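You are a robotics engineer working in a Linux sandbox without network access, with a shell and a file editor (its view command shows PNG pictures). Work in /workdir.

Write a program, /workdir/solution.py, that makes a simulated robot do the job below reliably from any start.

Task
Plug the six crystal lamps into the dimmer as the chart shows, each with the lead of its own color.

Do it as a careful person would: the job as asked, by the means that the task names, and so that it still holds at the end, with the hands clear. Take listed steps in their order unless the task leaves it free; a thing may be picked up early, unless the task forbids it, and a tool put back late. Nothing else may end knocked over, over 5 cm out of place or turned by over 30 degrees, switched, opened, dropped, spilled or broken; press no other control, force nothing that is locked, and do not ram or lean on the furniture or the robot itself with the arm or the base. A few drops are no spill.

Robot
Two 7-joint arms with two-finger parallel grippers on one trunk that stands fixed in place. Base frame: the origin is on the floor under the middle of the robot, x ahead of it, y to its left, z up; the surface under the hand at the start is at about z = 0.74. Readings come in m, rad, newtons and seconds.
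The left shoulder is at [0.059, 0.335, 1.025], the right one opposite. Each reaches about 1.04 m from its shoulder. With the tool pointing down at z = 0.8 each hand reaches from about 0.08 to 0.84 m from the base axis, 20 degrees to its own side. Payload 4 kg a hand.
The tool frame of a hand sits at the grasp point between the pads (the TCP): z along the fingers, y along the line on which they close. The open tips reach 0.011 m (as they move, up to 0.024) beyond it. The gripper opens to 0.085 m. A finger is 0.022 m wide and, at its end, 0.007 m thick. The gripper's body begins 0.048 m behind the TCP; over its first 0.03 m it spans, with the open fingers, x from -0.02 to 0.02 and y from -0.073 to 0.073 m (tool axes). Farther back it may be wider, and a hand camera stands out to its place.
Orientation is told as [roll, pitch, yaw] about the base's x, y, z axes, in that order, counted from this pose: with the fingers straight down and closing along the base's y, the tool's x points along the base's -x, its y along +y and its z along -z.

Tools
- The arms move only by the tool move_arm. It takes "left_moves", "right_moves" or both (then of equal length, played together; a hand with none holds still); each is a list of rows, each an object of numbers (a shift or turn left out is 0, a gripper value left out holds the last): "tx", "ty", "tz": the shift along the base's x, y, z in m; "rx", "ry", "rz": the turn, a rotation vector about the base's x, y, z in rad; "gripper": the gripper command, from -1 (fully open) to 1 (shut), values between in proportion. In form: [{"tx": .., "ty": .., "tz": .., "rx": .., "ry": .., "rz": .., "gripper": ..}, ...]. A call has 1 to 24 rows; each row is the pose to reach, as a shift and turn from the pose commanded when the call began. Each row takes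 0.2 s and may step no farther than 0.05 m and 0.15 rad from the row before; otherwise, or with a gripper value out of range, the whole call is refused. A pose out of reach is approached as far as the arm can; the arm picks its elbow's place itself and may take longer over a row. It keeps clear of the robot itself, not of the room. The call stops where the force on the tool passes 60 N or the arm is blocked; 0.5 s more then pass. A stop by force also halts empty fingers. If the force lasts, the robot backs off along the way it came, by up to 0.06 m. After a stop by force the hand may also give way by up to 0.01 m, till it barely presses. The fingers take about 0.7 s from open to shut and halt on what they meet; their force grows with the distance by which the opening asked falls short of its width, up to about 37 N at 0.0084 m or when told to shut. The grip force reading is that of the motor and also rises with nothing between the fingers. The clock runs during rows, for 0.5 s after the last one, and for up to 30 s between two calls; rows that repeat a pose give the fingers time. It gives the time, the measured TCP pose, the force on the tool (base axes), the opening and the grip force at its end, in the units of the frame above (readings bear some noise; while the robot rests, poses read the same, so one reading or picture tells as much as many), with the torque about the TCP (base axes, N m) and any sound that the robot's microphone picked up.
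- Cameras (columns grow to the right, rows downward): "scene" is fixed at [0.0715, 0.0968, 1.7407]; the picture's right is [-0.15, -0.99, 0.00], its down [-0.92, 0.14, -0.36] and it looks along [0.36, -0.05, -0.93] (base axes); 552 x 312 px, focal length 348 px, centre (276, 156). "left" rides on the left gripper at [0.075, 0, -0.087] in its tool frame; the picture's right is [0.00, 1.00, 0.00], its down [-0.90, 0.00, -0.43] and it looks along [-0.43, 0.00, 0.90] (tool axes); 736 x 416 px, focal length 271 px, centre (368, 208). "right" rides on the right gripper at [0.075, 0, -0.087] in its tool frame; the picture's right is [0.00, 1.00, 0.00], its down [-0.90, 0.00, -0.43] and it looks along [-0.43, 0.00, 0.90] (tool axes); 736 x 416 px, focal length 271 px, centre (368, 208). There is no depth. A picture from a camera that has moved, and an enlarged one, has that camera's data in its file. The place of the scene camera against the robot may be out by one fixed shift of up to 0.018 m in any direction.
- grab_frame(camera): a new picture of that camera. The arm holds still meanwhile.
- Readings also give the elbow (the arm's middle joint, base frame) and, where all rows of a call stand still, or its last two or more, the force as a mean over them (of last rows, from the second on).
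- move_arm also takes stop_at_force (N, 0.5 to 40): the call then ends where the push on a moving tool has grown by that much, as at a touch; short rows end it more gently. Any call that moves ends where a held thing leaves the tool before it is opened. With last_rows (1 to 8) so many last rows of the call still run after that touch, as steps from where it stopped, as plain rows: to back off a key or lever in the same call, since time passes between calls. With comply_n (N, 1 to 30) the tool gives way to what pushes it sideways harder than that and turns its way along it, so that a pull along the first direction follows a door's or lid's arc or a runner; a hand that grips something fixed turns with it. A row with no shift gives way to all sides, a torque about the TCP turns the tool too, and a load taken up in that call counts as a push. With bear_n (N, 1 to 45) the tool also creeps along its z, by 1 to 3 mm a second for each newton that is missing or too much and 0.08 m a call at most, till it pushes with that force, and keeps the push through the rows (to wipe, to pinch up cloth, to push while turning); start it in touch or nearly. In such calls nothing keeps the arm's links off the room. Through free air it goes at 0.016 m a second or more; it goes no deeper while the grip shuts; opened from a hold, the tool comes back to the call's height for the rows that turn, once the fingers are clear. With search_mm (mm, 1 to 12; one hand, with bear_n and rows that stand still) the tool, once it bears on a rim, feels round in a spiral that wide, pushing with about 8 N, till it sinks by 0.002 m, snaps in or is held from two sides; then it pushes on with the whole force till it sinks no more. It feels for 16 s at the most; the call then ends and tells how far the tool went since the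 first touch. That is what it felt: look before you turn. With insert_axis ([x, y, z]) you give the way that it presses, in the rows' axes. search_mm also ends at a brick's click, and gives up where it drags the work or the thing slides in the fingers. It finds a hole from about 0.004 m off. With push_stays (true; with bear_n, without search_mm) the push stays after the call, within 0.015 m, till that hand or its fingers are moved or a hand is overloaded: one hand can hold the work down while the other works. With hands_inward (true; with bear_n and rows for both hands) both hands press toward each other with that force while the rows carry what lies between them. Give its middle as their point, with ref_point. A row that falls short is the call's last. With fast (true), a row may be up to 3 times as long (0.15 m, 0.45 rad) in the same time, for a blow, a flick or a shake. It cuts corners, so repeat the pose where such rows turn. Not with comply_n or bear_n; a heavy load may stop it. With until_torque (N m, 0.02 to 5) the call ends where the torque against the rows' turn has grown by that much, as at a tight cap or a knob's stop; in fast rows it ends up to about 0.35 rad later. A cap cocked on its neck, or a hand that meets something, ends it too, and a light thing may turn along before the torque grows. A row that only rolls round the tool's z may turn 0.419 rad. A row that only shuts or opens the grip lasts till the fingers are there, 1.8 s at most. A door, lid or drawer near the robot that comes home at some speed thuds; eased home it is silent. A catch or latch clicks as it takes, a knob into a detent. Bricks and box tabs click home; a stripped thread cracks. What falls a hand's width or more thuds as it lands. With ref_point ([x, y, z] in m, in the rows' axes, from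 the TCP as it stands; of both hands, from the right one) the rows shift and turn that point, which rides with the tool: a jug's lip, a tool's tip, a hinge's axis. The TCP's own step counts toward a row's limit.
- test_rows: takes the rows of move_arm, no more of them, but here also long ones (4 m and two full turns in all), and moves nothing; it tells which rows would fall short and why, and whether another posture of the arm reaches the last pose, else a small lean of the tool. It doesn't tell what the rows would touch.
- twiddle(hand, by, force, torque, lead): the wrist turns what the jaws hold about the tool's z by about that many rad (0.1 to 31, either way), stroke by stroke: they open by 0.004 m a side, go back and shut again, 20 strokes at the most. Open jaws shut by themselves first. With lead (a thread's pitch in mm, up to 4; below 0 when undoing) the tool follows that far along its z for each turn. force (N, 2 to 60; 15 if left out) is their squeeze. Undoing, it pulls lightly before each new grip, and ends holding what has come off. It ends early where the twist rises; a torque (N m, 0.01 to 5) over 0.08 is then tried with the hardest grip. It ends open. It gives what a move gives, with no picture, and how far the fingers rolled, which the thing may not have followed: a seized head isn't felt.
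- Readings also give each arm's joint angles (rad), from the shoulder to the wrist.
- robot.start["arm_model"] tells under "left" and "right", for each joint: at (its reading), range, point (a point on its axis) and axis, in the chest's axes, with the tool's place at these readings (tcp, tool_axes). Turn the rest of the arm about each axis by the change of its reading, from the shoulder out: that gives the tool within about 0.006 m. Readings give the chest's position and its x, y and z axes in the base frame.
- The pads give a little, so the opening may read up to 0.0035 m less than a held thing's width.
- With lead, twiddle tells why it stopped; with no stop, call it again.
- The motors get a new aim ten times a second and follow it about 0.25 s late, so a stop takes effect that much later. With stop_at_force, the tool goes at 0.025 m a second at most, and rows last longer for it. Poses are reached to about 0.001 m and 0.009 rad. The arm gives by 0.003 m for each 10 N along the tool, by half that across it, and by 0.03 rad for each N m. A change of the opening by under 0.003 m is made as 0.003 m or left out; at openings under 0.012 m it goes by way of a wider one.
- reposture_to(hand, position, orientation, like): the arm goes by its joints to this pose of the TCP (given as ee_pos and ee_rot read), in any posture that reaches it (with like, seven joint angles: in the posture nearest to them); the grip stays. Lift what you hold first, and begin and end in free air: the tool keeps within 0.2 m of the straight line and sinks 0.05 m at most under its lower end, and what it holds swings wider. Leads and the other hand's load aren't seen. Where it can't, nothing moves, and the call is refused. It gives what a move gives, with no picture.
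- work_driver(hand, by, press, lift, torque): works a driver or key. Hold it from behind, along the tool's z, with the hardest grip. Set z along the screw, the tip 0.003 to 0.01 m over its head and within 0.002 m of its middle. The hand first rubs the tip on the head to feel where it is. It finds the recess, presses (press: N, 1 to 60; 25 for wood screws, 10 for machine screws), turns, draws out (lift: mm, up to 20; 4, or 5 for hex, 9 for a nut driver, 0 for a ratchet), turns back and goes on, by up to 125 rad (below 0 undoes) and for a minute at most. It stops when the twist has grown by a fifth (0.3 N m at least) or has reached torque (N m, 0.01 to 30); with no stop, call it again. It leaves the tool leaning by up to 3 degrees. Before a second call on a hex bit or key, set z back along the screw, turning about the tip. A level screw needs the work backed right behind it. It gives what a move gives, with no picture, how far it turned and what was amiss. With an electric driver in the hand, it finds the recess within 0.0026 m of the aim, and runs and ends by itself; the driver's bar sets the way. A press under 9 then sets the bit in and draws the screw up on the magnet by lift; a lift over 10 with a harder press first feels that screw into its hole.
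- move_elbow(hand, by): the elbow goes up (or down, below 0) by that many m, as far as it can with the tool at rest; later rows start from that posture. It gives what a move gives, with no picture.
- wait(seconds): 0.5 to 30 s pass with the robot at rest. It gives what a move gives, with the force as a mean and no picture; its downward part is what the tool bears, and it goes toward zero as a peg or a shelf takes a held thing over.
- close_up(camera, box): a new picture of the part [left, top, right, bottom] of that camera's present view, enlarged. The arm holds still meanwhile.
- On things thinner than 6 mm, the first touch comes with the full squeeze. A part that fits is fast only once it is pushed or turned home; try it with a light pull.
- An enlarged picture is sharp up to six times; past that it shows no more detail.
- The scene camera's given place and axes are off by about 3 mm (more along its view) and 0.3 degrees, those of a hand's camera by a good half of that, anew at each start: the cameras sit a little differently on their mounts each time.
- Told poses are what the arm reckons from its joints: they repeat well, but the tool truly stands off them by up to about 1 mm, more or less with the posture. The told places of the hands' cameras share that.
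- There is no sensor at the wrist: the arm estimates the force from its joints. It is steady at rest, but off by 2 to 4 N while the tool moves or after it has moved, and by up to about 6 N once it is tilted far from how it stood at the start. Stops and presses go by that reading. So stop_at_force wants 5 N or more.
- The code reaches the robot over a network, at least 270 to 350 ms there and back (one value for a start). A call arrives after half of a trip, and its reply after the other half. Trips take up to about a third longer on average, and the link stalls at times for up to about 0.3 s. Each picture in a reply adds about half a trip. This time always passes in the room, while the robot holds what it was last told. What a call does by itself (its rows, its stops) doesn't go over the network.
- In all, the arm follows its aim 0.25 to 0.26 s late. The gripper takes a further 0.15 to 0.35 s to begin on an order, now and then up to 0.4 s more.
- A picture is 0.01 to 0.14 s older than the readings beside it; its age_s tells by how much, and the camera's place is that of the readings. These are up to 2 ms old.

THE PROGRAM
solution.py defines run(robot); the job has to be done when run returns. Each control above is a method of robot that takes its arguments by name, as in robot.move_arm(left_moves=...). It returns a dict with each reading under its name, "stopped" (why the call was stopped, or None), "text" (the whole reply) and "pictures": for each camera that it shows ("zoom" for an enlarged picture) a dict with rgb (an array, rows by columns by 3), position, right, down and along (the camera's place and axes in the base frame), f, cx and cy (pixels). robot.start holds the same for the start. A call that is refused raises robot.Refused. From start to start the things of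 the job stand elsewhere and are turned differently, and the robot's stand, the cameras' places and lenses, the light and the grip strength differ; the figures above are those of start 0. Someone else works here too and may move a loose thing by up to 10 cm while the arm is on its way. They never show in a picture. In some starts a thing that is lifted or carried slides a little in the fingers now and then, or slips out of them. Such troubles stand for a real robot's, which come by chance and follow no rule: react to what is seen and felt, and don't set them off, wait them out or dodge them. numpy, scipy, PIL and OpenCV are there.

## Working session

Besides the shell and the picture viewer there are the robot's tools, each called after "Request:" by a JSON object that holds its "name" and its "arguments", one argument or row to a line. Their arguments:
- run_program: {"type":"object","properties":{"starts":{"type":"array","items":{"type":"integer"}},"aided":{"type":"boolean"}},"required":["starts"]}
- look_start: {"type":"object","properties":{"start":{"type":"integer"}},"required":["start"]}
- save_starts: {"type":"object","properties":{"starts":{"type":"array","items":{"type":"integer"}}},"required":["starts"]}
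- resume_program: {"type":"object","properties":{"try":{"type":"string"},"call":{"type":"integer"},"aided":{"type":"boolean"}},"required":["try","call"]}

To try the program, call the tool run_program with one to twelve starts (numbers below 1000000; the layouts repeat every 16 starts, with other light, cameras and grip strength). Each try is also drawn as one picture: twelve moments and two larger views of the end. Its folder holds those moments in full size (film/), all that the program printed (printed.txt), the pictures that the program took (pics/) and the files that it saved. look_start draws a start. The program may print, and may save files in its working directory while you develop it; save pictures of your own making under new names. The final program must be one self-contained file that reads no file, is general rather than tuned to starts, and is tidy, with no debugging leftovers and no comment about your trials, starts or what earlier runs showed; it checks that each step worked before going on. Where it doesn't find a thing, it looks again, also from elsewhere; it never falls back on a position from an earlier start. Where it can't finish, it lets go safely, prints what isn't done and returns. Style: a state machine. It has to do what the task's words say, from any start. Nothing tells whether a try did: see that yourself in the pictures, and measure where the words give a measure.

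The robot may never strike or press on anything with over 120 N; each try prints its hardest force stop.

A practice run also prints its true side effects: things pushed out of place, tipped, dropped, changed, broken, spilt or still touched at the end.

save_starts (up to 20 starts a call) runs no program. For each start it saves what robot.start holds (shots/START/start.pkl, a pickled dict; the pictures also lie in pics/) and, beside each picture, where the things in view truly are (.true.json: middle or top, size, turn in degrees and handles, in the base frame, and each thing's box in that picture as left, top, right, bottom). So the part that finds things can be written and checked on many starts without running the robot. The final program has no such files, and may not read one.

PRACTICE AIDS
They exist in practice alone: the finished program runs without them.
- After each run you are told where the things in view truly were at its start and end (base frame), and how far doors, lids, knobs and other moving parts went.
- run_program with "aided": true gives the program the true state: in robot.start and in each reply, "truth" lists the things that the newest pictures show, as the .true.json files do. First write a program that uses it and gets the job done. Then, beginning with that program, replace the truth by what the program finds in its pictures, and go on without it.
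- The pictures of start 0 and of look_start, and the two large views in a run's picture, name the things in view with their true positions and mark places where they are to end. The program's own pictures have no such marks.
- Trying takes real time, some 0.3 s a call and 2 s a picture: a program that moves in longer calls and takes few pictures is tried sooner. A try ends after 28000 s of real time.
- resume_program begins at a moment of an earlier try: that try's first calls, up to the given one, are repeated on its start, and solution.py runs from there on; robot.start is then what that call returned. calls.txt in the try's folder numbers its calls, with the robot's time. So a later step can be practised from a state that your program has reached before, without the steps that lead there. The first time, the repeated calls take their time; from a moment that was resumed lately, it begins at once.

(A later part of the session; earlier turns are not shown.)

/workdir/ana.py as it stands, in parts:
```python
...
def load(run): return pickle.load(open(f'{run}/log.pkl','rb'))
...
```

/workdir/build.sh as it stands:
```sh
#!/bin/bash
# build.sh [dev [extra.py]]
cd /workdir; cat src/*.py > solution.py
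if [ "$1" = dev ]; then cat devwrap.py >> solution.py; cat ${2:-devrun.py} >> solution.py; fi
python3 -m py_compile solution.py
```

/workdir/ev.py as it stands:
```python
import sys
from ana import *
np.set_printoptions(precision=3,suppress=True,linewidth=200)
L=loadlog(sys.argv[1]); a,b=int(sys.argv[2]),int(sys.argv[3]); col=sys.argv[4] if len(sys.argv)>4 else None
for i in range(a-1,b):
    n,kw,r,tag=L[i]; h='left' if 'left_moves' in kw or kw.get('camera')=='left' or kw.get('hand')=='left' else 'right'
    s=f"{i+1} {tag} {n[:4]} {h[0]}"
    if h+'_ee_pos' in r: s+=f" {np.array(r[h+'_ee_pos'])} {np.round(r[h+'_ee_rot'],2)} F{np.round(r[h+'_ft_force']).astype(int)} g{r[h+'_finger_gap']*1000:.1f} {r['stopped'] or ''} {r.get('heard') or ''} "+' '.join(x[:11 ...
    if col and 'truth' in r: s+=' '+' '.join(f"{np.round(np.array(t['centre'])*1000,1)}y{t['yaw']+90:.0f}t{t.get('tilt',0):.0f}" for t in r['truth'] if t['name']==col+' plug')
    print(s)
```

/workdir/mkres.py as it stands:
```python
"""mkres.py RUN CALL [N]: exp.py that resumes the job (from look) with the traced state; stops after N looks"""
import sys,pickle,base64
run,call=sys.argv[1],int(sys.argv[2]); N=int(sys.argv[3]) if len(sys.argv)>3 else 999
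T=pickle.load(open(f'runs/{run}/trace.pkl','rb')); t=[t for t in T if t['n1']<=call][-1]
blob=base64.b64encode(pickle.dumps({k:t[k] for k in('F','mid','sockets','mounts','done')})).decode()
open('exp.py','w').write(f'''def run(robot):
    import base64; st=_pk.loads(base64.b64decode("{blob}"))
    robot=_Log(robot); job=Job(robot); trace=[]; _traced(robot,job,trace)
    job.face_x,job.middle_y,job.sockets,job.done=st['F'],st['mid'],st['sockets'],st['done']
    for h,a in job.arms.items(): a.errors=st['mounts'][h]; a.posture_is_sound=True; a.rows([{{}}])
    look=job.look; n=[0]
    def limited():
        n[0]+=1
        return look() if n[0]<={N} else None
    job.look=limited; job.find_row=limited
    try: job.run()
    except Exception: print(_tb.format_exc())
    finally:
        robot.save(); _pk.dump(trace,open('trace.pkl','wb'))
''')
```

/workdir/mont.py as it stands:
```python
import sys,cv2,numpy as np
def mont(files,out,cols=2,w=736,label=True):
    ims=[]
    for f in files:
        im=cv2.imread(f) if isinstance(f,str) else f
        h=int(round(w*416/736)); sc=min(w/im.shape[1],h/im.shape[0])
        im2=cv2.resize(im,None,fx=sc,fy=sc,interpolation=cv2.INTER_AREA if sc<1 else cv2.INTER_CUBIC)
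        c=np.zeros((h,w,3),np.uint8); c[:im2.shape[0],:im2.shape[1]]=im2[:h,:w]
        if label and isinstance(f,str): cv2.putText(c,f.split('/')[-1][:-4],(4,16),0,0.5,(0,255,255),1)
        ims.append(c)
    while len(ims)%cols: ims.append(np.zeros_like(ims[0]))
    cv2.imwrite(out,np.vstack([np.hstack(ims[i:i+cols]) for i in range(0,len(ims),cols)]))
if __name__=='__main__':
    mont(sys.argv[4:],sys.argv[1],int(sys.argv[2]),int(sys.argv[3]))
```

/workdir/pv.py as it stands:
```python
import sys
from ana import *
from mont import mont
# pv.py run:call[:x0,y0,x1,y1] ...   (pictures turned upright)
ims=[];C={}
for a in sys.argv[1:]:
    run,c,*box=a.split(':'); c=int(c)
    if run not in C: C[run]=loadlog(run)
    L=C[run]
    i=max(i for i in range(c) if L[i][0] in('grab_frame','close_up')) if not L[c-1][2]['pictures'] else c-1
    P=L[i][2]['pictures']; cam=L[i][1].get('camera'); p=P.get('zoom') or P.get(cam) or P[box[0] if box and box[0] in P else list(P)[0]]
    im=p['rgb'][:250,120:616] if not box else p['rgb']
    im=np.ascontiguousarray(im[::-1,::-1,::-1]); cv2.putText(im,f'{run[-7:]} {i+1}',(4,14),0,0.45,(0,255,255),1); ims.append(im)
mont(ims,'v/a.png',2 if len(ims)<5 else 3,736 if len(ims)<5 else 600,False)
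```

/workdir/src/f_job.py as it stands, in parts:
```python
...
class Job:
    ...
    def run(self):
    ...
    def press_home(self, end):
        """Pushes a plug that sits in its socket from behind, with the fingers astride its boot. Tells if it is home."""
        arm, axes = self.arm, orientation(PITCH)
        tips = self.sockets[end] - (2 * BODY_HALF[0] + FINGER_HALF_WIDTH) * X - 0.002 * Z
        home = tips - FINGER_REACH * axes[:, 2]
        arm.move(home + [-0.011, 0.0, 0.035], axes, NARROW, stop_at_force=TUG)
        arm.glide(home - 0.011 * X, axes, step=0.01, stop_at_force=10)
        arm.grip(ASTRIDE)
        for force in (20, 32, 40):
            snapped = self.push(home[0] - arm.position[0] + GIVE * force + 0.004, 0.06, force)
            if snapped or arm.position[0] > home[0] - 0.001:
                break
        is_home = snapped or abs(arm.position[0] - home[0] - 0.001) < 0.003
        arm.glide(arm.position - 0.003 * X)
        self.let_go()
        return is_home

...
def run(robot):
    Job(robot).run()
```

Request:
{"name": "resume_program", "arguments": {
  "try": "028_start139",
  "call": 348,
  "aided": true
}}

```text
start 139: the program ran to its end; ended at 1219 s after 184 calls; force stops 0; side effects: none; picture: runs/031_start139/film.png
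truly, at the start (base frame, m): yellow lead middle [0.262, 0.215, 0.742]; yellow plug middle [0.378, 0.241, 0.746], turned -94.0 degrees; yellow plug middle [0.371, 0.174, 0.746], turned -97.0 degrees; purple lead middle [0.345, 0.186, 0.743]; purple plug middle [0.458, 0.222, 0.746], turned -89.0 degrees; purple plug middle [0.458, 0.154, 0.746], turned -89.0 degrees; pink lead middle [0.346, 0.083, 0.743]; pink plug middle [0.464, 0.076, 0.746], turned -110.0 degrees; pink plug middle [0.441, 0.012, 0.746], turned -110.0 degrees; green lead middle [0.333, -0.069, 0.743]; green plug middle [0.439, -0.122, 0.746], turned -100.0 degrees; green plug middle [0.45, -0.055, 0.746], turned -100.0 degrees; white lead middle [0.269, -0.097, 0.743]; white plug middle [0.375, -0.148, 0.746], turned -99.0 degrees; white plug middle [0.386, -0.081, 0.746], turned -99.0 degrees; blue lead middle [0.383, -0.387, 0.743]
truly, at the end (base frame, m): yellow lead middle [0.449, 0.115, 0.754]; yellow plug middle [0.533, 0.255, 0.77], turned -89.0 degrees; yellow plug middle [0.534, -0.026, 0.769], turned -90.0 degrees; purple lead middle [0.449, 0.212, 0.752]; purple plug middle [0.533, 0.355, 0.77], turned -89.0 degrees; purple plug middle [0.533, 0.073, 0.769], turned -90.0 degrees; pink lead middle [0.493, -0.073, 0.76]; pink plug middle [0.534, 0.04, 0.77], turned 90.0 degrees; pink plug middle [0.534, -0.175, 0.77], turned -91.0 degrees; green lead middle [0.44, 0.031, 0.752]; green plug middle [0.533, -0.058, 0.77], turned -93.0 degrees; green plug middle [0.533, 0.155, 0.77], turned -89.0 degrees; white lead middle [0.451, -0.234, 0.753]; white plug middle [0.534, -0.375, 0.77], turned -90.0 degrees; white plug middle [0.533, -0.092, 0.77], turned -90.0 degrees; blue lead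 middle [0.48, -0.134, 0.765]
```

```bash
cd /workdir && python3 tr.py -v 031_ ; python3 ev.py 031_start139 8 24 pink | cut -c1-220; python3 - <<'E'
import pickle,subprocess
T=pickle.load(open('runs/031_start139/trace.pkl','rb'))
a=[f"031_start139:{t['n1']}" for t in T if t['state']=='approach']; print(a); subprocess.run(['python3','pv.py']+a[:6])
E
```

```text
== runs/031_start139 calls 184 t 1219 done 12 F 0.5475 mid -0.010
2 pink-p L (-0.023,0.088) y1.4 m0.07 ap1 y1.4 m0.05 TOW@10 RAKE@10
15 pink-p L (-0.094,0.079) y2.0 m0.08 ap2 y2.0 m0.09 g@26 12.9 insert@34 [-5.3 0.2 0.6] [-0.3 -0.  1.2]S
check@41 pul:0.08,0 pup:0.22,0 yel:0.17,0 yep:0.11,0 grl:0.12,0 grp:0.16,0 pil:0.19,0 pip:0.17,0 bll:0.07,0 blp:0.07,0 whl:0.13,0 whp:0.19,0 firm: -0.0 -0.0 -0.1 -9.9 1.2~! -9.3 1.7~! 0.2 -0.6 -10.4 -9.7! -9.3! -0.7 -0.1 0.1 -0.1
check@153 pul:0.14,0 pup:0.07,0 yel:0.14,0 yep:0.14,0 grl:0.09,0 grp:0.17,0 pil:0.18,0 pip:0.16,0 bll:0.07,0 blp:0.06,0 whl:0.13,0 whp:0.16,0 firm: -3.0 -2.8! 0.4~!
8 approach move l [0.516 0.093 0.901] [-0.   -0.1   1.35] F[ 0  1 -2] g22.8    [524.  89. 746.]y259t90 [ 534. -175.  770.]y-1t91
9 approach move l [0.516 0.093 0.84 ] [ 0.   -0.09  1.35] F[ 1  2 -2] g22.8    [524.  89. 746.]y259t90 [ 534. -175.  770.]y-1t91
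10 approach grab l [524.  89. 746.]y259t90 [ 534. -175.  770.]y-1t91
11 rake move l [0.531 0.055 0.846] [-0.  -0.1 -0. ] F[0 0 0] g0.0    [524.  89. 746.]y259t90 [ 534. -175.  770.]y-1t91
12 rake move l [0.53  0.053 0.767] [-0.  -0.1 -0. ] F[ 1 -3  2] g0.0    [524.  89. 746.]y259t90 [ 534. -175.  770.]y-1t91
13 rake move l [0.47  0.054 0.766] [ 0.  -0.1 -0. ] F[ 1  1 -1] g0.0    [451.  83. 747.]y-78t90 [ 534. -175.  770.]y-1t91
14 rake move l [0.48  0.054 0.765] [ 0.  -0.1 -0. ] F[-1  1 -1] g0.0    [452.  81. 746.]y-67t90 [ 534. -175.  770.]y-1t91
15 rake move l [0.48  0.054 0.961] [ 0.  -0.1 -0. ] F[ 0  1 -1] g0.0    [452.  81. 746.]y-67t90 [ 534. -175.  770.]y-1t91
16 look move l [0.468 0.299 1.04 ] [-0.   0.2 -0. ] F[2 0 0] g22.8    [452.  81. 746.]y-67t90 [ 534. -175.  770.]y-1t91
17 look grab l [452.  81. 746.]y-67t90 [ 534. -175.  770.]y-1t91
18 look grab r [452.  81. 746.]y-67t90 [ 534. -175.  770.]y-1t91
19 approach move l [0.455 0.074 0.9  ] [-0.   -0.09 -0.59] F[0 1 0] g22.8    [452.  81. 746.]y-67t90 [ 534. -175.  770.]y-1t91
20 approach move l [0.455 0.074 0.9  ] [-0.   -0.11 -1.17] F[ 0  0 -2] g22.8    [452.  81. 746.]y-67t90 [ 534. -175.  770.]y-1t91
21 approach move l [0.455 0.074 0.84 ] [ 0.   -0.1  -1.18] F[ 1  1 -2] g22.8    [452.  81. 746.]y-67t90 [ 534. -175.  770.]y-1t91
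22 approach grab l [452.  81. 746.]y-67t90 [ 534. -175.  770.]y-1t91
23 approach move l [0.449 0.084 0.9  ] [ 0.   -0.1   0.39] F[ 1  1 -3] g22.8    [452.  81. 746.]y-67t90 [ 534. -175.  770.]y-1t91
24 approach move l [0.45  0.084 0.9  ] [-0.   -0.1   1.96] F[-1  0  0] g22.8    [452.  81. 746.]y-67t90 [ 534. -175.  770.]y-1t91
['031_start139:10', '031_start139:26']
```

View /workdir/v/a.png

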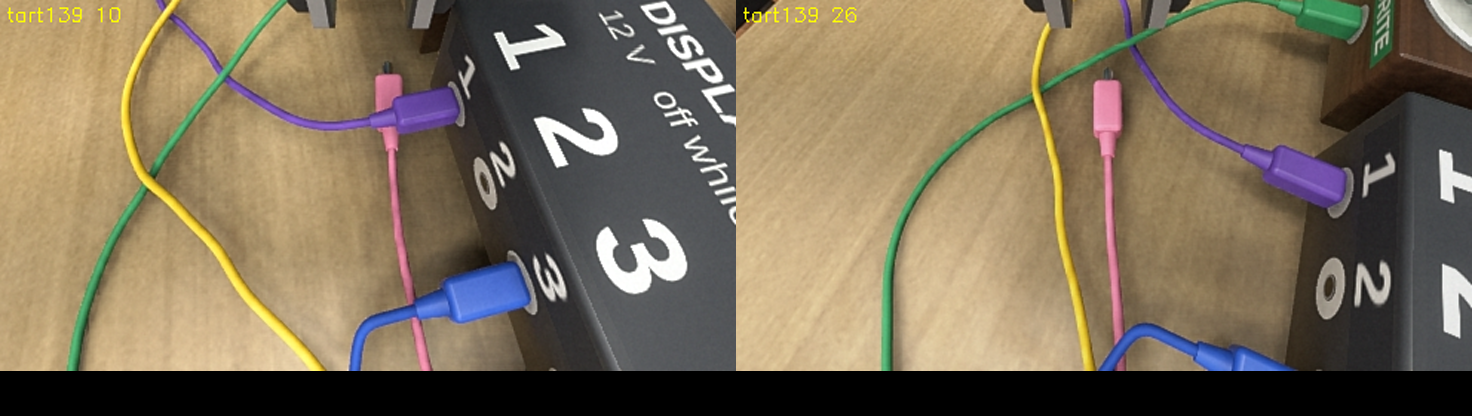

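```bash
cd /workdir && head -3 runs/031_start139/calls.txt; tail -2 runs/031_start139/calls.txt; python3 ev.py 031_start139 78 92 | cut -c1-110; sed -i 's/arm.move(home + \[-0.011, 0.0, 0.035\], axes, NARROW/arm.move(home + [-0.006, 0.0, 0.035], axes, NARROW/; s/arm.glide(home - 0.011 \* X, axes, step=0.01, stop_at_force=10)/arm.glide(home - 0.006 * X, axes, step=0.01, stop_at_force=10)/' src/f_job.py; grep -n "0.006" src/f_job.py; python3 mkres.py 031_start139 41 1; ./build.sh dev exp.py
```

```text
1 1.8 s move_arm
2 8.8 s reposture_to
3 10.8 s move_arm
531 1216.8 s move_arm
532 1218.8 s move_arm
78 firm move l [0.508 0.155 0.792] [ 0.   -0.09  0.  ] F[-3  0 -1] g8.0 stopped in row 13 (left hand): the for
79 firm move l [0.506 0.154 0.792] [ 0.  -0.1  0. ] F[0 2 1] g8.0   
80 firm move l [0.506 0.154 0.792] [ 0.  -0.1  0. ] F[0 2 1] g22.8   
81 firm move l [0.505 0.155 0.827] [ 0.  -0.1  0. ] F[0 0 0] g22.8   
82 firm move l [0.497 0.071 0.827] [-0.  -0.1  0. ] F[ 2  1 -1] g22.8   
83 firm move l [0.497 0.072 0.792] [ 0.  -0.1 -0. ] F[ 0  1 -1] g22.8   
84 firm move l [0.497 0.072 0.792] [ 0.  -0.1 -0. ] F[ 0  1 -1] g8.0   
85 firm move l [0.498 0.071 0.791] [-0.   -0.08 -0.  ] F[-1  1  0] g7.6 stopped in row 8 (left hand): the forc
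86 firm move l [0.509 0.072 0.793] [ 0.   -0.04 -0.  ] F[-29   7   8] g8.4   
87 firm move l [0.508 0.072 0.792] [ 0.   -0.08 -0.  ] F[-13   1   3] g8.0   
88 firm move l [0.508 0.072 0.792] [ 0.   -0.09 -0.  ] F[-9  0  2] g8.0   
89 firm move l [0.508 0.072 0.792] [ 0.   -0.09 -0.  ] F[ 0 -1  0] g22.8   
90 firm move l [0.512 0.073 0.829] [ 0.  -0.1 -0. ] F[ 0  2 -1] g22.8   
91 firm move l [0.497 0.038 0.827] [-0.  -0.1 -0. ] F[0 1 0] g22.8   
92 firm move l [0.497 0.039 0.792] [-0.  -0.1  0. ] F[-1  0  0] g22.8   
300:        if max(self.around.taken(plug.centre, plug.yaw, (0.008, 0.028), (-0.006, 0.006))) > 10:
404:        arm.move(home + [-0.006, 0.0, 0.035], axes, NARROW, stop_at_force=TUG)
405:        arm.glide(home - 0.006 * X, axes, step=0.01, stop_at_force=10)
```

```bash
cd /workdir && ls && cat build.sh && wc -l src/*
```

```text
__pycache__
ana.py
arms_dev.py
ba.py
build.sh
col.py
collect.py
devrun.py
devstress.py
devwrap.py
ev.py
exp.py
explore_lib.py
mkres.py
mont.py
old_sol.py
pics
pv.py
runs
shots
solution.py
src
src_019
src_027
start0
t.py
t_ba.py
t_ba2.py
t_ba3.py
t_ba4.py
t_ba5.py
t_chart.py
t_check.py
t_fit.py
t_fit2.py
t_force.py
t_grip.py
t_held.py
t_look.py
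t_moved.py
t_order.py
t_plugs.py
t_slip.py
t_survey.py
t_sv.py
t_tilt0.py
t_tow.py
t_wig.py
tq.py
tr.py
v
#!/bin/bash
# build.sh [dev [extra.py]]
cd /workdir; cat src/*.py > solution.py
if [ "$1" = dev ]; then cat devwrap.py >> solution.py; cat ${2:-devrun.py} >> solution.py; fi
python3 -m py_compile solution.py
   83 src/a_base.py
   22 src/b_rings.py
  189 src/c_survey.py
  254 src/d_plugs.py
  141 src/e_arm.py
  502 src/f_job.py
 1191 total
```

```bash
cd /workdir && cat src/f_job.py
```

```text
# Gripper commands. NARROW fits round a plug; ASTRIDE fits round its boot, but not round its body.
OPEN, NARROW, ASTRIDE, SHUT = -1.0, 0.45, 0.82, 1.0
PITCH = -0.1
FINGER_REACH, FINGER_HALF_WIDTH = 0.024, 0.011
TUG = 13  # The pull at which a cord counts as caught, in N.
CLEAR_Z = 0.96  # The height from which no plugged cord reaches up to the fingers.
GIVE = 0.0006  # How far the arm yields to a push toward the row, in m for each N.
MOST_ATTEMPTS, MOST_CHECKS, MOST_TROUBLES = 25, 10, 30
# The corners of the fingertips, the knuckles, the gripper's body and its camera, in the tool's frame.
HAND_OUTLINE = np.array([[x * a, y * b, z] for a in (-1, 1) for b in (-1, 1) for x, y, z in (
    (0.011, 0.019, 0.024), (0.015, 0.04, -0.025), (0.02, 0.065, -0.06), (0.04, 0.05, -0.1))]
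    + [[0.1, -0.025, -0.07], [0.1, 0.025, -0.07]])
# Views of the row for the left hand: how far in front of it, how far out from its middle, height, pitch and yaw.
SURVEY_VIEWS = ((0.12, 0.15, 0.95, -0.6, 0.0), (0.08, 0.03, 0.83, -0.65, 0.0), (0.07, 0.12, 0.85, -0.5, 0.5),
                (0.07, 0.19, 0.86, -0.45, -0.5), (0.10, 0.30, 0.93, -0.45, 0.0), (0.04, 0.32, 0.87, -0.3, 0.0))
SEARCH_VIEWS = ((0.06, 0.36, 0.88, 0.0, 0.0), (0.06, 0.21, 0.88, 0.0, 0.0), (0.06, 0.06, 0.88, 0.0, 0.0),
                (0.13, 0.10, 0.92, 0.1, 0.0), (0.12, 0.30, 0.92, 0.2, 0.0))
CHECK_VIEWS = ((0.03, 0.32, 0.87, -0.3, 0.0), (0.03, 0.20, 0.87, -0.3, 0.0), (0.03, 0.05, 0.87, -0.3, 0.0))
# Shifts of the viewpoint for a second and a third look.
OTHER_LOOKS = np.array([[0.0, 0.0, 0.0], [-0.02, -0.04, -0.02], [-0.01, 0.03, 0.02]])
# Where the plug is aimed at, against the socket's middle. The hand dips under the push, so the aim is high.
AIMS = np.outer([0.0011, -0.0012, 0.0032], Z)

Grip = namedtuple("Grip", "position axes point yaw")


def grip_at(point, yaw, pitch, clearance):
    """A grip with the fingertips on both sides of that point, that far above the table."""
    axes = orientation(pitch, yaw)
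    tips = np.append(point[:2], TABLE_Z + clearance + FINGER_HALF_WIDTH * abs(np.sin(pitch)))
    return Grip(tips - FINGER_REACH * axes[:, 2], axes, point, yaw)


class Job:
    """The state machine. Each state is a method that returns the next state."""

    def __init__(self, robot):
        self.sounds = []
        self.arms = {hand: Arm(robot, hand, self.sounds) for hand in HANDS}
        self.face_x, self.middle_y = 0.5, 0.0
        self.ports = self.lamps = None
        # A lead's end is named (colour, "lamp") or (colour, "port").
        self.sockets = {}
        self.done, self.pressed = set(), set()
        self.attempts, self.tows = Counter(), Counter()
        self.troubles = self.checks = 0
        self.views, self.false_sightings, self.missed_grips = [], [], []
        self.arm = self.end = self.plug = self.grip = self.around = None
        # While a plug is held: the tool's position and axes in that plug's frame, as four columns.
        self.hold = None

    def run(self):
        state = self.find_row
        while state is not None:
            try:
                state = state()
            except Trouble:
                self.troubles += 1
                state = self.recover if self.troubles < 2 * MOST_TROUBLES else self.report

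    # Helpers

    def rest(self, arm, out=0.30):
        position, axes = np.array([self.face_x - 0.08, out * arm.side, 1.04]), orientation(0.2)
        if not (arm.is_at(position, axes, 0.005) and arm.posture_is_sound):
            if arm.position[2] < CLEAR_Z - 0.01:
                arm.rise(CLEAR_Z)
            arm.mend_posture()
            arm.move(position, axes, NARROW)

    def tour(self, arm, stops, shift=np.zeros(3)):
        """Pictures from those stops along the arm's half of the row."""
        pictures = []
        for back, out, height, pitch, yaw in stops:
            position = np.array([self.face_x - back, self.middle_y + out * arm.side, height]) + shift
            arm.glide(position, orientation(pitch, yaw * arm.side), OPEN)
            pictures.append(arm.picture())
        self.rest(arm)
        return pictures

    def clears_row(self, position, axes):
        points = position + HAND_OUTLINE @ axes.T
        beyond, height = points[:, 0] - self.face_x, points[:, 2] - TABLE_Z
        return not ((beyond > -0.003) & (height < 0.073) | (beyond > 0.012) & (height < 0.135)).any()

    def loose_plugs(self, view, colour):
        """The plugs of that colour in that view, without those that sit in their sockets."""
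        homes = [view.project(self.sockets[end] + HOME) for end in self.done if end[0] == colour]
        return [plug for plug in view.plugs(colour) if all(
            np.linalg.norm(view.project(plug.centre) - home) * np.linalg.norm(plug.centre - view.origin)
            > 0.016 * view.f for home in homes)]

    def clutter(self, centre, yaw):
        """How much of the place for a plug and the fingers is taken up by other leads."""
        grid = patch(centre * [1, 1, 0] + LYING_Z * Z, yaw, (-0.03, 0.03), (-0.022, 0.022), 0.002)
        view = min(self.views, key=lambda view: np.linalg.norm(view.origin - centre))
        return view.sample(view.share(self.plug.colour)[1], grid).mean()

    def strain(self, centre):
        """How much too far that place for the plug is from the socket that holds the lead's other end."""
        anchor = other_end(self.end)
        return max(np.linalg.norm(centre - self.sockets[anchor]) - 0.28, 0) if anchor in self.done else 0

    # States

    def find_row(self):
        """Finds out roughly where the row of sockets stands."""
        for arm in self.arms.values():
            self.rest(arm, 0.36)
        arm = self.arms["right"]
        for shift in OTHER_LOOKS:
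            arm.move(np.array([0.41, 0.0, 0.95]) + shift, orientation(-0.6), OPEN)
            view = View(arm.picture())
            face_x = face_distance(view)
            rings = [] if face_x is None else [point for _, point in ring_peaks(view, face_x, 0.012)]
            if len(rings) >= len(COLOURS):
                ports, _ = split_row(np.array(sorted(rings, key=lambda point: -point[1])))
                self.face_x, self.middle_y = face_x, ports[:, 1].mean()
                return self.measure_row
        return self.finish

    def measure_row(self):
        """Measures the sockets with both hands' cameras and tells the lamps by their colours."""
        pictures = []
        for shift in OTHER_LOOKS:
            for hand in ("right", "left"):
                pictures += [(hand, picture) for picture in self.tour(self.arms[hand], SURVEY_VIEWS, shift)]
            measured = locate_sockets(pictures, self.face_x)
            if measured is None:
                continue
            sockets, errors = measured
            self.ports, lamps = split_row(sockets)
            colours = lamp_colours([View(picture, errors[hand]) for hand, picture in pictures], lamps)
            if colours is not None:
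                self.face_x, self.lamps = sockets[:, 0].mean(), dict(zip(colours, lamps))
                for hand, arm in self.arms.items():
                    arm.errors = errors[hand]
                return self.read_plan
        return self.finish

    def read_plan(self):
        """Reads from the chart which port belongs to which lamp."""
        arm, middle = self.arms["right"], self.ports.mean(axis=0)
        self.rest(self.arms["left"], 0.36)
        for shift in np.concatenate([OTHER_LOOKS, 2 * OTHER_LOOKS[1:]]):
            arm.move(np.array([0.41, 0.0, 0.95]) + shift, orientation(-0.6), OPEN)
            column, row = View(arm.picture(), arm.errors).project(middle + 0.015 * Z)
            digits = port_digits(View(arm.picture((column - 130, row - 73, column + 130, row + 73)), arm.errors),
                                 self.ports)
            arm.move(np.array([0.44, 0.0, 1.22]) + shift)
            plan = read_chart(View(arm.picture((128, 0, 608, 271))), digits)
            if plan is not None:
                for colour, lamp in self.lamps.items():
                    self.sockets[colour, "lamp"], self.sockets[colour, "port"] = lamp, self.ports[plan[colour]]
                return self.look
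        return self.finish

    def look(self):
        """Looks over the table from above."""
        if "pop" in self.sounds or self.done == set(self.sockets):
            return self.check
        self.views = []
        for arm in self.arms.values():
            self.rest(arm)
            self.views.append(LeadView(arm.picture(), arm.errors, self.face_x))
        return self.choose() or self.search

    def search(self):
        """Looks from closer by for plugs that didn't show from above."""
        for arm in self.arms.values():
            self.views += [LeadView(picture, arm.errors, self.face_x) for picture in self.tour(arm, SEARCH_VIEWS)]
        return self.choose() or self.check

    def choose(self):
        """Pairs the loose plugs with their sockets, left with left, and picks the one to go next."""
        loose = {}
        for colour in COLOURS:
            ends = [end for end in self.sockets if end[0] == colour and end not in self.done]
            seen = [plug for view in self.views for plug in self.loose_plugs(view, colour)] if ends else []
            plugs = distinct(seen, [plug for plug in self.false_sightings if plug.colour == colour])[:len(ends)]
            if plugs:
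                ways = np.square([[plug.centre[1] - self.sockets[end][1] for end in ends] for plug in plugs])
                loose.update({ends[j]: plugs[i] for i, j in zip(*linear_sum_assignment(ways))})
        loose = {end: plug for end, plug in loose.items() if self.attempts[end] < MOST_ATTEMPTS}
        if not loose:
            return None
        costs = order_costs(loose, self.sockets, self.done)
        self.end = min(loose, key=lambda end: costs[end] + loose[end].misfit + 0.1 * self.attempts[end])
        self.plug = loose[self.end]
        self.attempts[self.end] += 1
        self.pressed.clear()
        self.take_arm(self.plug.centre[1], self.sockets[self.end][1])
        return self.approach

    def take_arm(self, *places):
        """Picks the arm for work at these places along the row, and gets the other one out of its way."""
        self.arm, idle = (self.arms[hand] for hand in (HANDS if sum(places) > 0 else HANDS[::-1]))
        self.rest(idle, 0.40 if min(place * self.arm.side for place in places) < -0.05 else 0.30)

    def approach(self):
        """Hovers over the plug till a close look shows it where it was expected. If the looks disagree, it is towed."""
        arm, sighting = self.arm, self.plug
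        yaw = arm.yaw_for(wrap(2 * self.plug.yaw) / 2)
        for _ in range(4):
            pitch = next((pitch for pitch in (PITCH, 0.1) if arm.reaches(
                *grip_at(self.plug.centre, yaw, pitch, 0.07)[:2])), 0.3)
            position, axes, _, _ = grip_at(self.plug.centre + 0.008 * heading(yaw), yaw, pitch, 0.075)
            while not self.clears_row(position, axes):
                position = position - 0.005 * X
            present_yaw = arm.read("ee_rot")[2]
            if np.linalg.norm((position - arm.position)[:2]) > 0.05 or abs(yaw - present_yaw) > 0.5:
                arm.move(np.append(position[:2], 0.9), orientation(pitch, (yaw + present_yaw) / 2))
                arm.move(arm.position, axes)
            arm.move(position, axes, NARROW)
            view = LeadView(arm.picture(), arm.errors, self.face_x)
            plugs = self.loose_plugs(view, self.plug.colour)
            if not plugs:
                break
            expected = self.plug.centre
            self.plug = min(plugs, key=lambda plug: np.linalg.norm(plug.centre - expected) + 0.1 * plug.misfit)
            self.around = Surroundings(view, self.plug, {colour for colour, _ in self.done})
            hovered, yaw = yaw, arm.yaw_for(self.plug.yaw)
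            if np.linalg.norm(self.plug.centre - expected) < 0.012 and abs(yaw - hovered) < 0.3:
                return self.plan_grip
        self.false_sightings.append(sighting)
        return self.tow if plugs else self.look

    def possible_grip(self, point, yaw, clearance):
        for pitch in (PITCH, 0.0, 0.15, 0.3):
            grip = grip_at(point, self.arm.yaw_for(yaw), pitch, clearance)
            if self.arm.reaches(grip.position, grip.axes) and self.clears_row(grip.position, grip.axes):
                return grip
        return None

    def plan_grip(self):
        """Takes the plug by its body where nothing is in the fingers' way. Otherwise it is towed clear first.

        A cord that seems to hang beside the plug may just lie there, so after a tow the grasp is tried all the same.
        """
        plug, around = self.plug, self.around
        options = []
        for behind, aside in itertools.product((0.004, 0.0, 0.008), (0.0, -0.004, 0.004)):
            grip = self.possible_grip(plug.centre + plug_axes(plug.yaw) @ [-behind, aside, 0.0], plug.yaw, 0.004)
            along = (-behind - 0.012, -behind + 0.012)
            beside = max(around.taken(plug.centre, plug.yaw, along, across)[0]
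                         for across in ((aside - 0.02, -0.008), (0.009, aside + 0.021)))
            hanging = around.taken(plug.centre, plug.yaw, along, (aside - 0.015, aside + 0.0155))[1]
            tows_needed = 3 if beside > 150 or around.covered(along) else 1 if hanging > 12 else 0
            if grip is not None and self.tows[self.end] >= tows_needed:
                oddness = 10000 * abs(aside) + 5000 * abs(behind - 0.004)
                options.append((beside + hanging + oddness + 200 * self.misses(grip, 0.003), grip))
        if not options:
            return self.tow
        self.grip = min(options, key=lambda option: option[0])[1]
        return self.grasp

    def misses(self, grip, reach):
        """How often a grip has failed near that one."""
        return sum(np.linalg.norm(grip.point - missed.point) < reach for missed in self.missed_grips)

    def close_on(self, grip, force, gaps):
        """Lowers the fingers to that grip and shuts them. Tells whether they hold a thing as wide as they should."""
        arm = self.arm
        arm.move(grip.position + 0.02 * Z, grip.axes, stop_at_force=TUG)
        arm.glide(grip.position, grip.axes, stop_at_force=force)
        if arm.position[2] < grip.position[2] + 0.002:
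            arm.grip(SHUT)
            if gaps[0] < arm.gap < gaps[1]:
                return True
        self.missed_grips.append(grip)
        return False

    def let_go(self):
        self.arm.grip(NARROW)
        self.hold = None
        self.arm.rise(self.arm.position[2] + 0.035)

    def bring(self, position, axes=None):
        """Moves the held plug. That ends in trouble where the cord tugs or the plug is lost."""
        self.arm.move(position, axes, step=0.02, stop_at_force=TUG)
        if not self.arm.holds_plug or np.linalg.norm(self.arm.read("ft_force")) > TUG:
            raise Trouble("the plug is lost or its cord is caught")

    def hand_pose(self, centre, yaw=0.0):
        """The tool's pose that puts the held plug there."""
        pose = plug_axes(yaw) @ self.hold
        return centre + pose[:, 0], pose[:, 1:]

    def grasp(self):
        """Takes the plug, draws its tip out from under what lies ahead, and lifts it."""
        arm, plug = self.arm, self.plug
        self.tows[self.end] = 0
        if not self.close_on(self.grip, 12, PLUG_GAPS):
            self.let_go()
            return self.tow if self.attempts[self.end] > 1 else self.look
        self.hold = plug_axes(plug.yaw).T @ np.column_stack([arm.position - plug.centre, self.grip.axes])
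        self.hold[1, 0] = 0.0
        if max(self.around.taken(plug.centre, plug.yaw, (0.008, 0.028), (-0.006, 0.006))) > 10:
            self.bring(arm.position - 0.02 * heading(plug.yaw) + 0.002 * Z)
        self.bring(arm.position + 0.03 * Z)
        fit_to_insert = self.hold[0, 1] < 0 and self.hold[0, 3] > -0.01
        return self.carry if fit_to_insert else self.lay_down

    def tow(self):
        """Takes the cord where it lies free and pulls the plug out to a clearer place."""
        arm, plug, around = self.arm, self.plug, self.around
        self.tows[self.end] += 1
        options = []
        for index, (point, yaw) in enumerate(around.cord[2:24]):
            grip = self.possible_grip(point, wrap(yaw), 0.0005)
            if grip is not None:
                crowding = max(around.taken(point, yaw, (-0.013, 0.013), (-0.017, 0.017)))
                options.append((crowding + 200 * self.misses(grip, 0.012) + 2 * index, grip, yaw))
        if not options:
            return self.rake if around.cord else self.look
        _, self.grip, yaw = min(options, key=lambda option: option[0])

        def cost(way):
            centre, position = plug.centre + way, self.grip.position + way
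            possible = arm.reaches(position, self.grip.axes) and self.clears_row(position, self.grip.axes)
            off_ground = max(0.33 - centre[0], centre[0] - (self.face_x - 0.07), 0)
            return (max(around.taken(centre, plug.yaw, (-0.02, 0.025), (-0.02, 0.02))) + 500 * (not possible)
                    + 5000 * (off_ground + self.strain(centre)) + 400 * np.linalg.norm(way))

        way = min((aside * heading(yaw + np.pi / 2) - back * heading(yaw)
                   for back in (0.025, 0.04, 0.055, 0.07) for aside in (0.0, -0.015, 0.015, -0.03, 0.03)), key=cost)
        if self.close_on(self.grip, 8, CORD_GAPS):
            arm.glide(arm.position + 0.003 * Z)
            arm.glide(arm.position + way, step=0.01, stop_at_force=TUG)
        self.let_go()
        return self.look

    def rake(self):
        """Draws a cord that runs too near the row to be gripped away from there, with the shut fingertips."""
        arm, options = self.arm, []
        for index, (point, _) in enumerate(self.around.cord):
            too_near = max(point[0] + 0.029 - self.face_x, 0)
            grip = grip_at(point + (0.015 - too_near) * X, 0.0, PITCH, 0.0005)
            crowding = max(self.around.taken(grip.point, 0.0, (-0.012, 0.012), (-0.01, 0.01)))
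            options.append((crowding + 50000 * too_near + 200 * self.misses(grip, 0.008) + 2 * index, grip))
        self.grip = min(options, key=lambda option: option[0])[1]
        self.missed_grips.append(self.grip)
        arm.move(self.grip.position + 0.08 * Z, self.grip.axes, SHUT)
        if arm.glide(self.grip.position, self.grip.axes, stop_at_force=8):
            arm.glide(arm.position - 0.06 * X, stop_at_force=TUG)
            arm.glide(arm.position + 0.01 * X, stop_at_force=TUG)
        arm.rise(CLEAR_Z)
        return self.look

    def carry(self):
        """Brings the plug before its socket, over the other cords."""
        position, axes = self.hand_pose(self.sockets[self.end] + [-0.08, 0.0, 0.04])
        self.bring(np.array([min(self.arm.position[0], position[0]), self.arm.position[1], position[2]]))
        self.bring(position, axes)
        self.bring(position + [0.045, 0.0, -0.02], axes)
        return self.insert

    def push(self, distance, slope, force):
        """Pushes toward the row with up to that force, and tells whether a plug snapped home."""
        steps = 0.002 * np.arange(1, int(distance / 0.002) + 2)
        heard = len(self.sounds)
        self.arm.rows([{"tx": step, "tz": step * slope} for step in steps[:24].tolist()], stop_at_force=force)
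        if not self.arm.reply["stopped"]:
            self.arm.rows([{"tx": min(GIVE * float(self.arm.read("ft_force")[0]), 0.0)}])
        return "snap" in self.sounds[heard:]

    def barrel_is_in(self):
        """Feels whether the held plug has entered its socket, for then it can't be moved sideways."""
        start = self.arm.position
        self.arm.rows([{"tx": -0.0015, "ty": side} for side in (0.0, 0.002, 0.004)])
        moved = self.arm.position[1] - start[1]
        self.arm.rows([{"ty": -0.004}])
        return moved < 0.002

    def insert(self):
        """Pushes the plug in till it snaps. Where it stays on the rim, the aim is shifted."""
        arm = self.arm
        home, axes = self.hand_pose(self.sockets[self.end] + HOME)
        for aim in AIMS:
            for gap in (0.008, 0.005, 0.003):
                arm.glide(home + aim - (BARREL_LENGTH + gap) * X, axes, step=0.01, stop_at_force=12)
            for slope, force in ((0.06, 15), (0.12, 26)):
                if arm.holds_plug and self.push(home[0] - arm.position[0] + GIVE * force, slope, force):
                    self.done.add(self.end)
                    self.let_go()
                    return self.look
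            if not arm.holds_plug:
                return self.recover
            if self.barrel_is_in():
                self.push(0.015, 0.06, 15)
                self.let_go()
                return self.seat
        arm.glide(home - 0.03 * X, axes, step=0.01)
        self.bring(home + [-0.06, 0.0, 0.03], axes)
        return self.lay_down

    def press_home(self, end):
        """Pushes a plug that sits in its socket from behind, with the fingers astride its boot. Tells if it is home."""
        arm, axes = self.arm, orientation(PITCH)
        tips = self.sockets[end] - (2 * BODY_HALF[0] + FINGER_HALF_WIDTH) * X - 0.002 * Z
        home = tips - FINGER_REACH * axes[:, 2]
        arm.move(home + [-0.006, 0.0, 0.035], axes, NARROW, stop_at_force=TUG)
        arm.glide(home - 0.006 * X, axes, step=0.01, stop_at_force=10)
        arm.grip(ASTRIDE)
        for force in (20, 32, 40):
            snapped = self.push(home[0] - arm.position[0] + GIVE * force + 0.004, 0.06, force)
            if snapped or arm.position[0] > home[0] - 0.001:
                break
        is_home = snapped or abs(arm.position[0] - home[0] - 0.001) < 0.003
        arm.glide(arm.position - 0.003 * X)
        self.let_go()
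        return is_home

    def seat(self):
        """Presses home a plug that the grip couldn't push all the way."""
        if not self.press_home(self.end):
            return self.check
        self.done.add(self.end)
        return self.look

    def lay_down(self):
        """Lays the held plug on a free place, pointing at the row as far as the wrist allows."""
        arm = self.arm
        backward = self.hold[0, 1] > 0
        yaw = wrap(arm.YAW_RANGE[arm.hand][int(self.plug.yaw < 0)] + np.pi) if backward else 0.0

        def cost(spot):
            pose = self.hand_pose(spot, yaw)
            possible = arm.reaches(*pose) and self.clears_row(*pose)
            way = np.linalg.norm(spot - arm.position)
            return self.clutter(spot, yaw) + 0.2 * way + 2 * self.strain(spot) + (not possible)

        spots = patch(np.array([self.face_x, arm.position[1], LYING_Z]), 0.0, (-0.16, -0.065), (-0.12, 0.121), 0.01)
        position, axes = self.hand_pose(min(spots.reshape(-1, 3), key=cost), yaw)
        self.bring(position + 0.045 * Z, axes)
        arm.glide(position, axes, step=0.01, stop_at_force=8)
        self.let_go()
        return self.look

    def check(self):
        """Looks whether each socket holds a plug of the right colour."""
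        if "pop" in self.sounds:
            self.pressed.clear()
        self.sounds.clear()
        self.false_sightings.clear()
        self.checks += 1
        views = []
        for arm in self.arms.values():
            self.rest(arm)
        for arm in self.arms.values():
            views += [LeadView(picture, arm.errors, self.face_x) for picture in self.tour(arm, CHECK_VIEWS)]
        self.done = set()
        for end, socket in self.sockets.items():
            view = min(views, key=lambda view: abs(view.origin[1] - socket[1]))
            if view.plugged_misfit(end[0], socket) < 0.55:
                self.done.add(end)
        if self.done == set(self.sockets):
            return self.firm
        return self.look if self.checks < MOST_CHECKS else self.finish

    def firm(self):
        """Presses every plug once more, since a tug on a cord may have drawn one out a little."""
        for end in sorted(self.done - self.pressed, key=lambda end: -self.sockets[end][1]):
            self.take_arm(self.sockets[end][1])
            if self.arm.position[2] > 0.9:
                self.arm.move(self.sockets[end] + [-0.06, 0.0, 0.12], orientation(PITCH))
            if self.press_home(end):
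                self.pressed.add(end)
            else:
                self.done.discard(end)
        all_home = self.done == set(self.sockets) and "pop" not in self.sounds
        return self.finish if all_home or self.checks >= MOST_CHECKS else self.check

    def recover(self):
        """Slackens the cord, puts down what is held, and starts over from a look."""
        arm = self.arm
        if self.hold is not None and arm.holds_plug and arm.position[2] > self.grip.position[2] + 0.01:
            back = np.clip(self.grip.position[1] - arm.position[1], -0.04, 0.04)
            arm.glide(np.array([min(arm.position[0], self.face_x - 0.07), arm.position[1] + back, arm.position[2]]))
            arm.glide(np.append(arm.position[:2], self.grip.position[2]), step=0.01, stop_at_force=8)
        if arm is not None:
            self.let_go()
        if self.troubles > MOST_TROUBLES:
            return self.finish
        return self.look if self.sockets else self.find_row

    def finish(self):
        for arm in self.arms.values():
            self.rest(arm)
        return self.report

    def report(self):
        if not self.sockets:
            print("Nothing is plugged in: the sockets or the chart could not be made out.")
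        for colour, place in sorted(set(self.sockets) - self.done):
            print(f"Not done: the {colour} lead isn't in its {place}.")


def run(robot):
    Job(robot).run()
```

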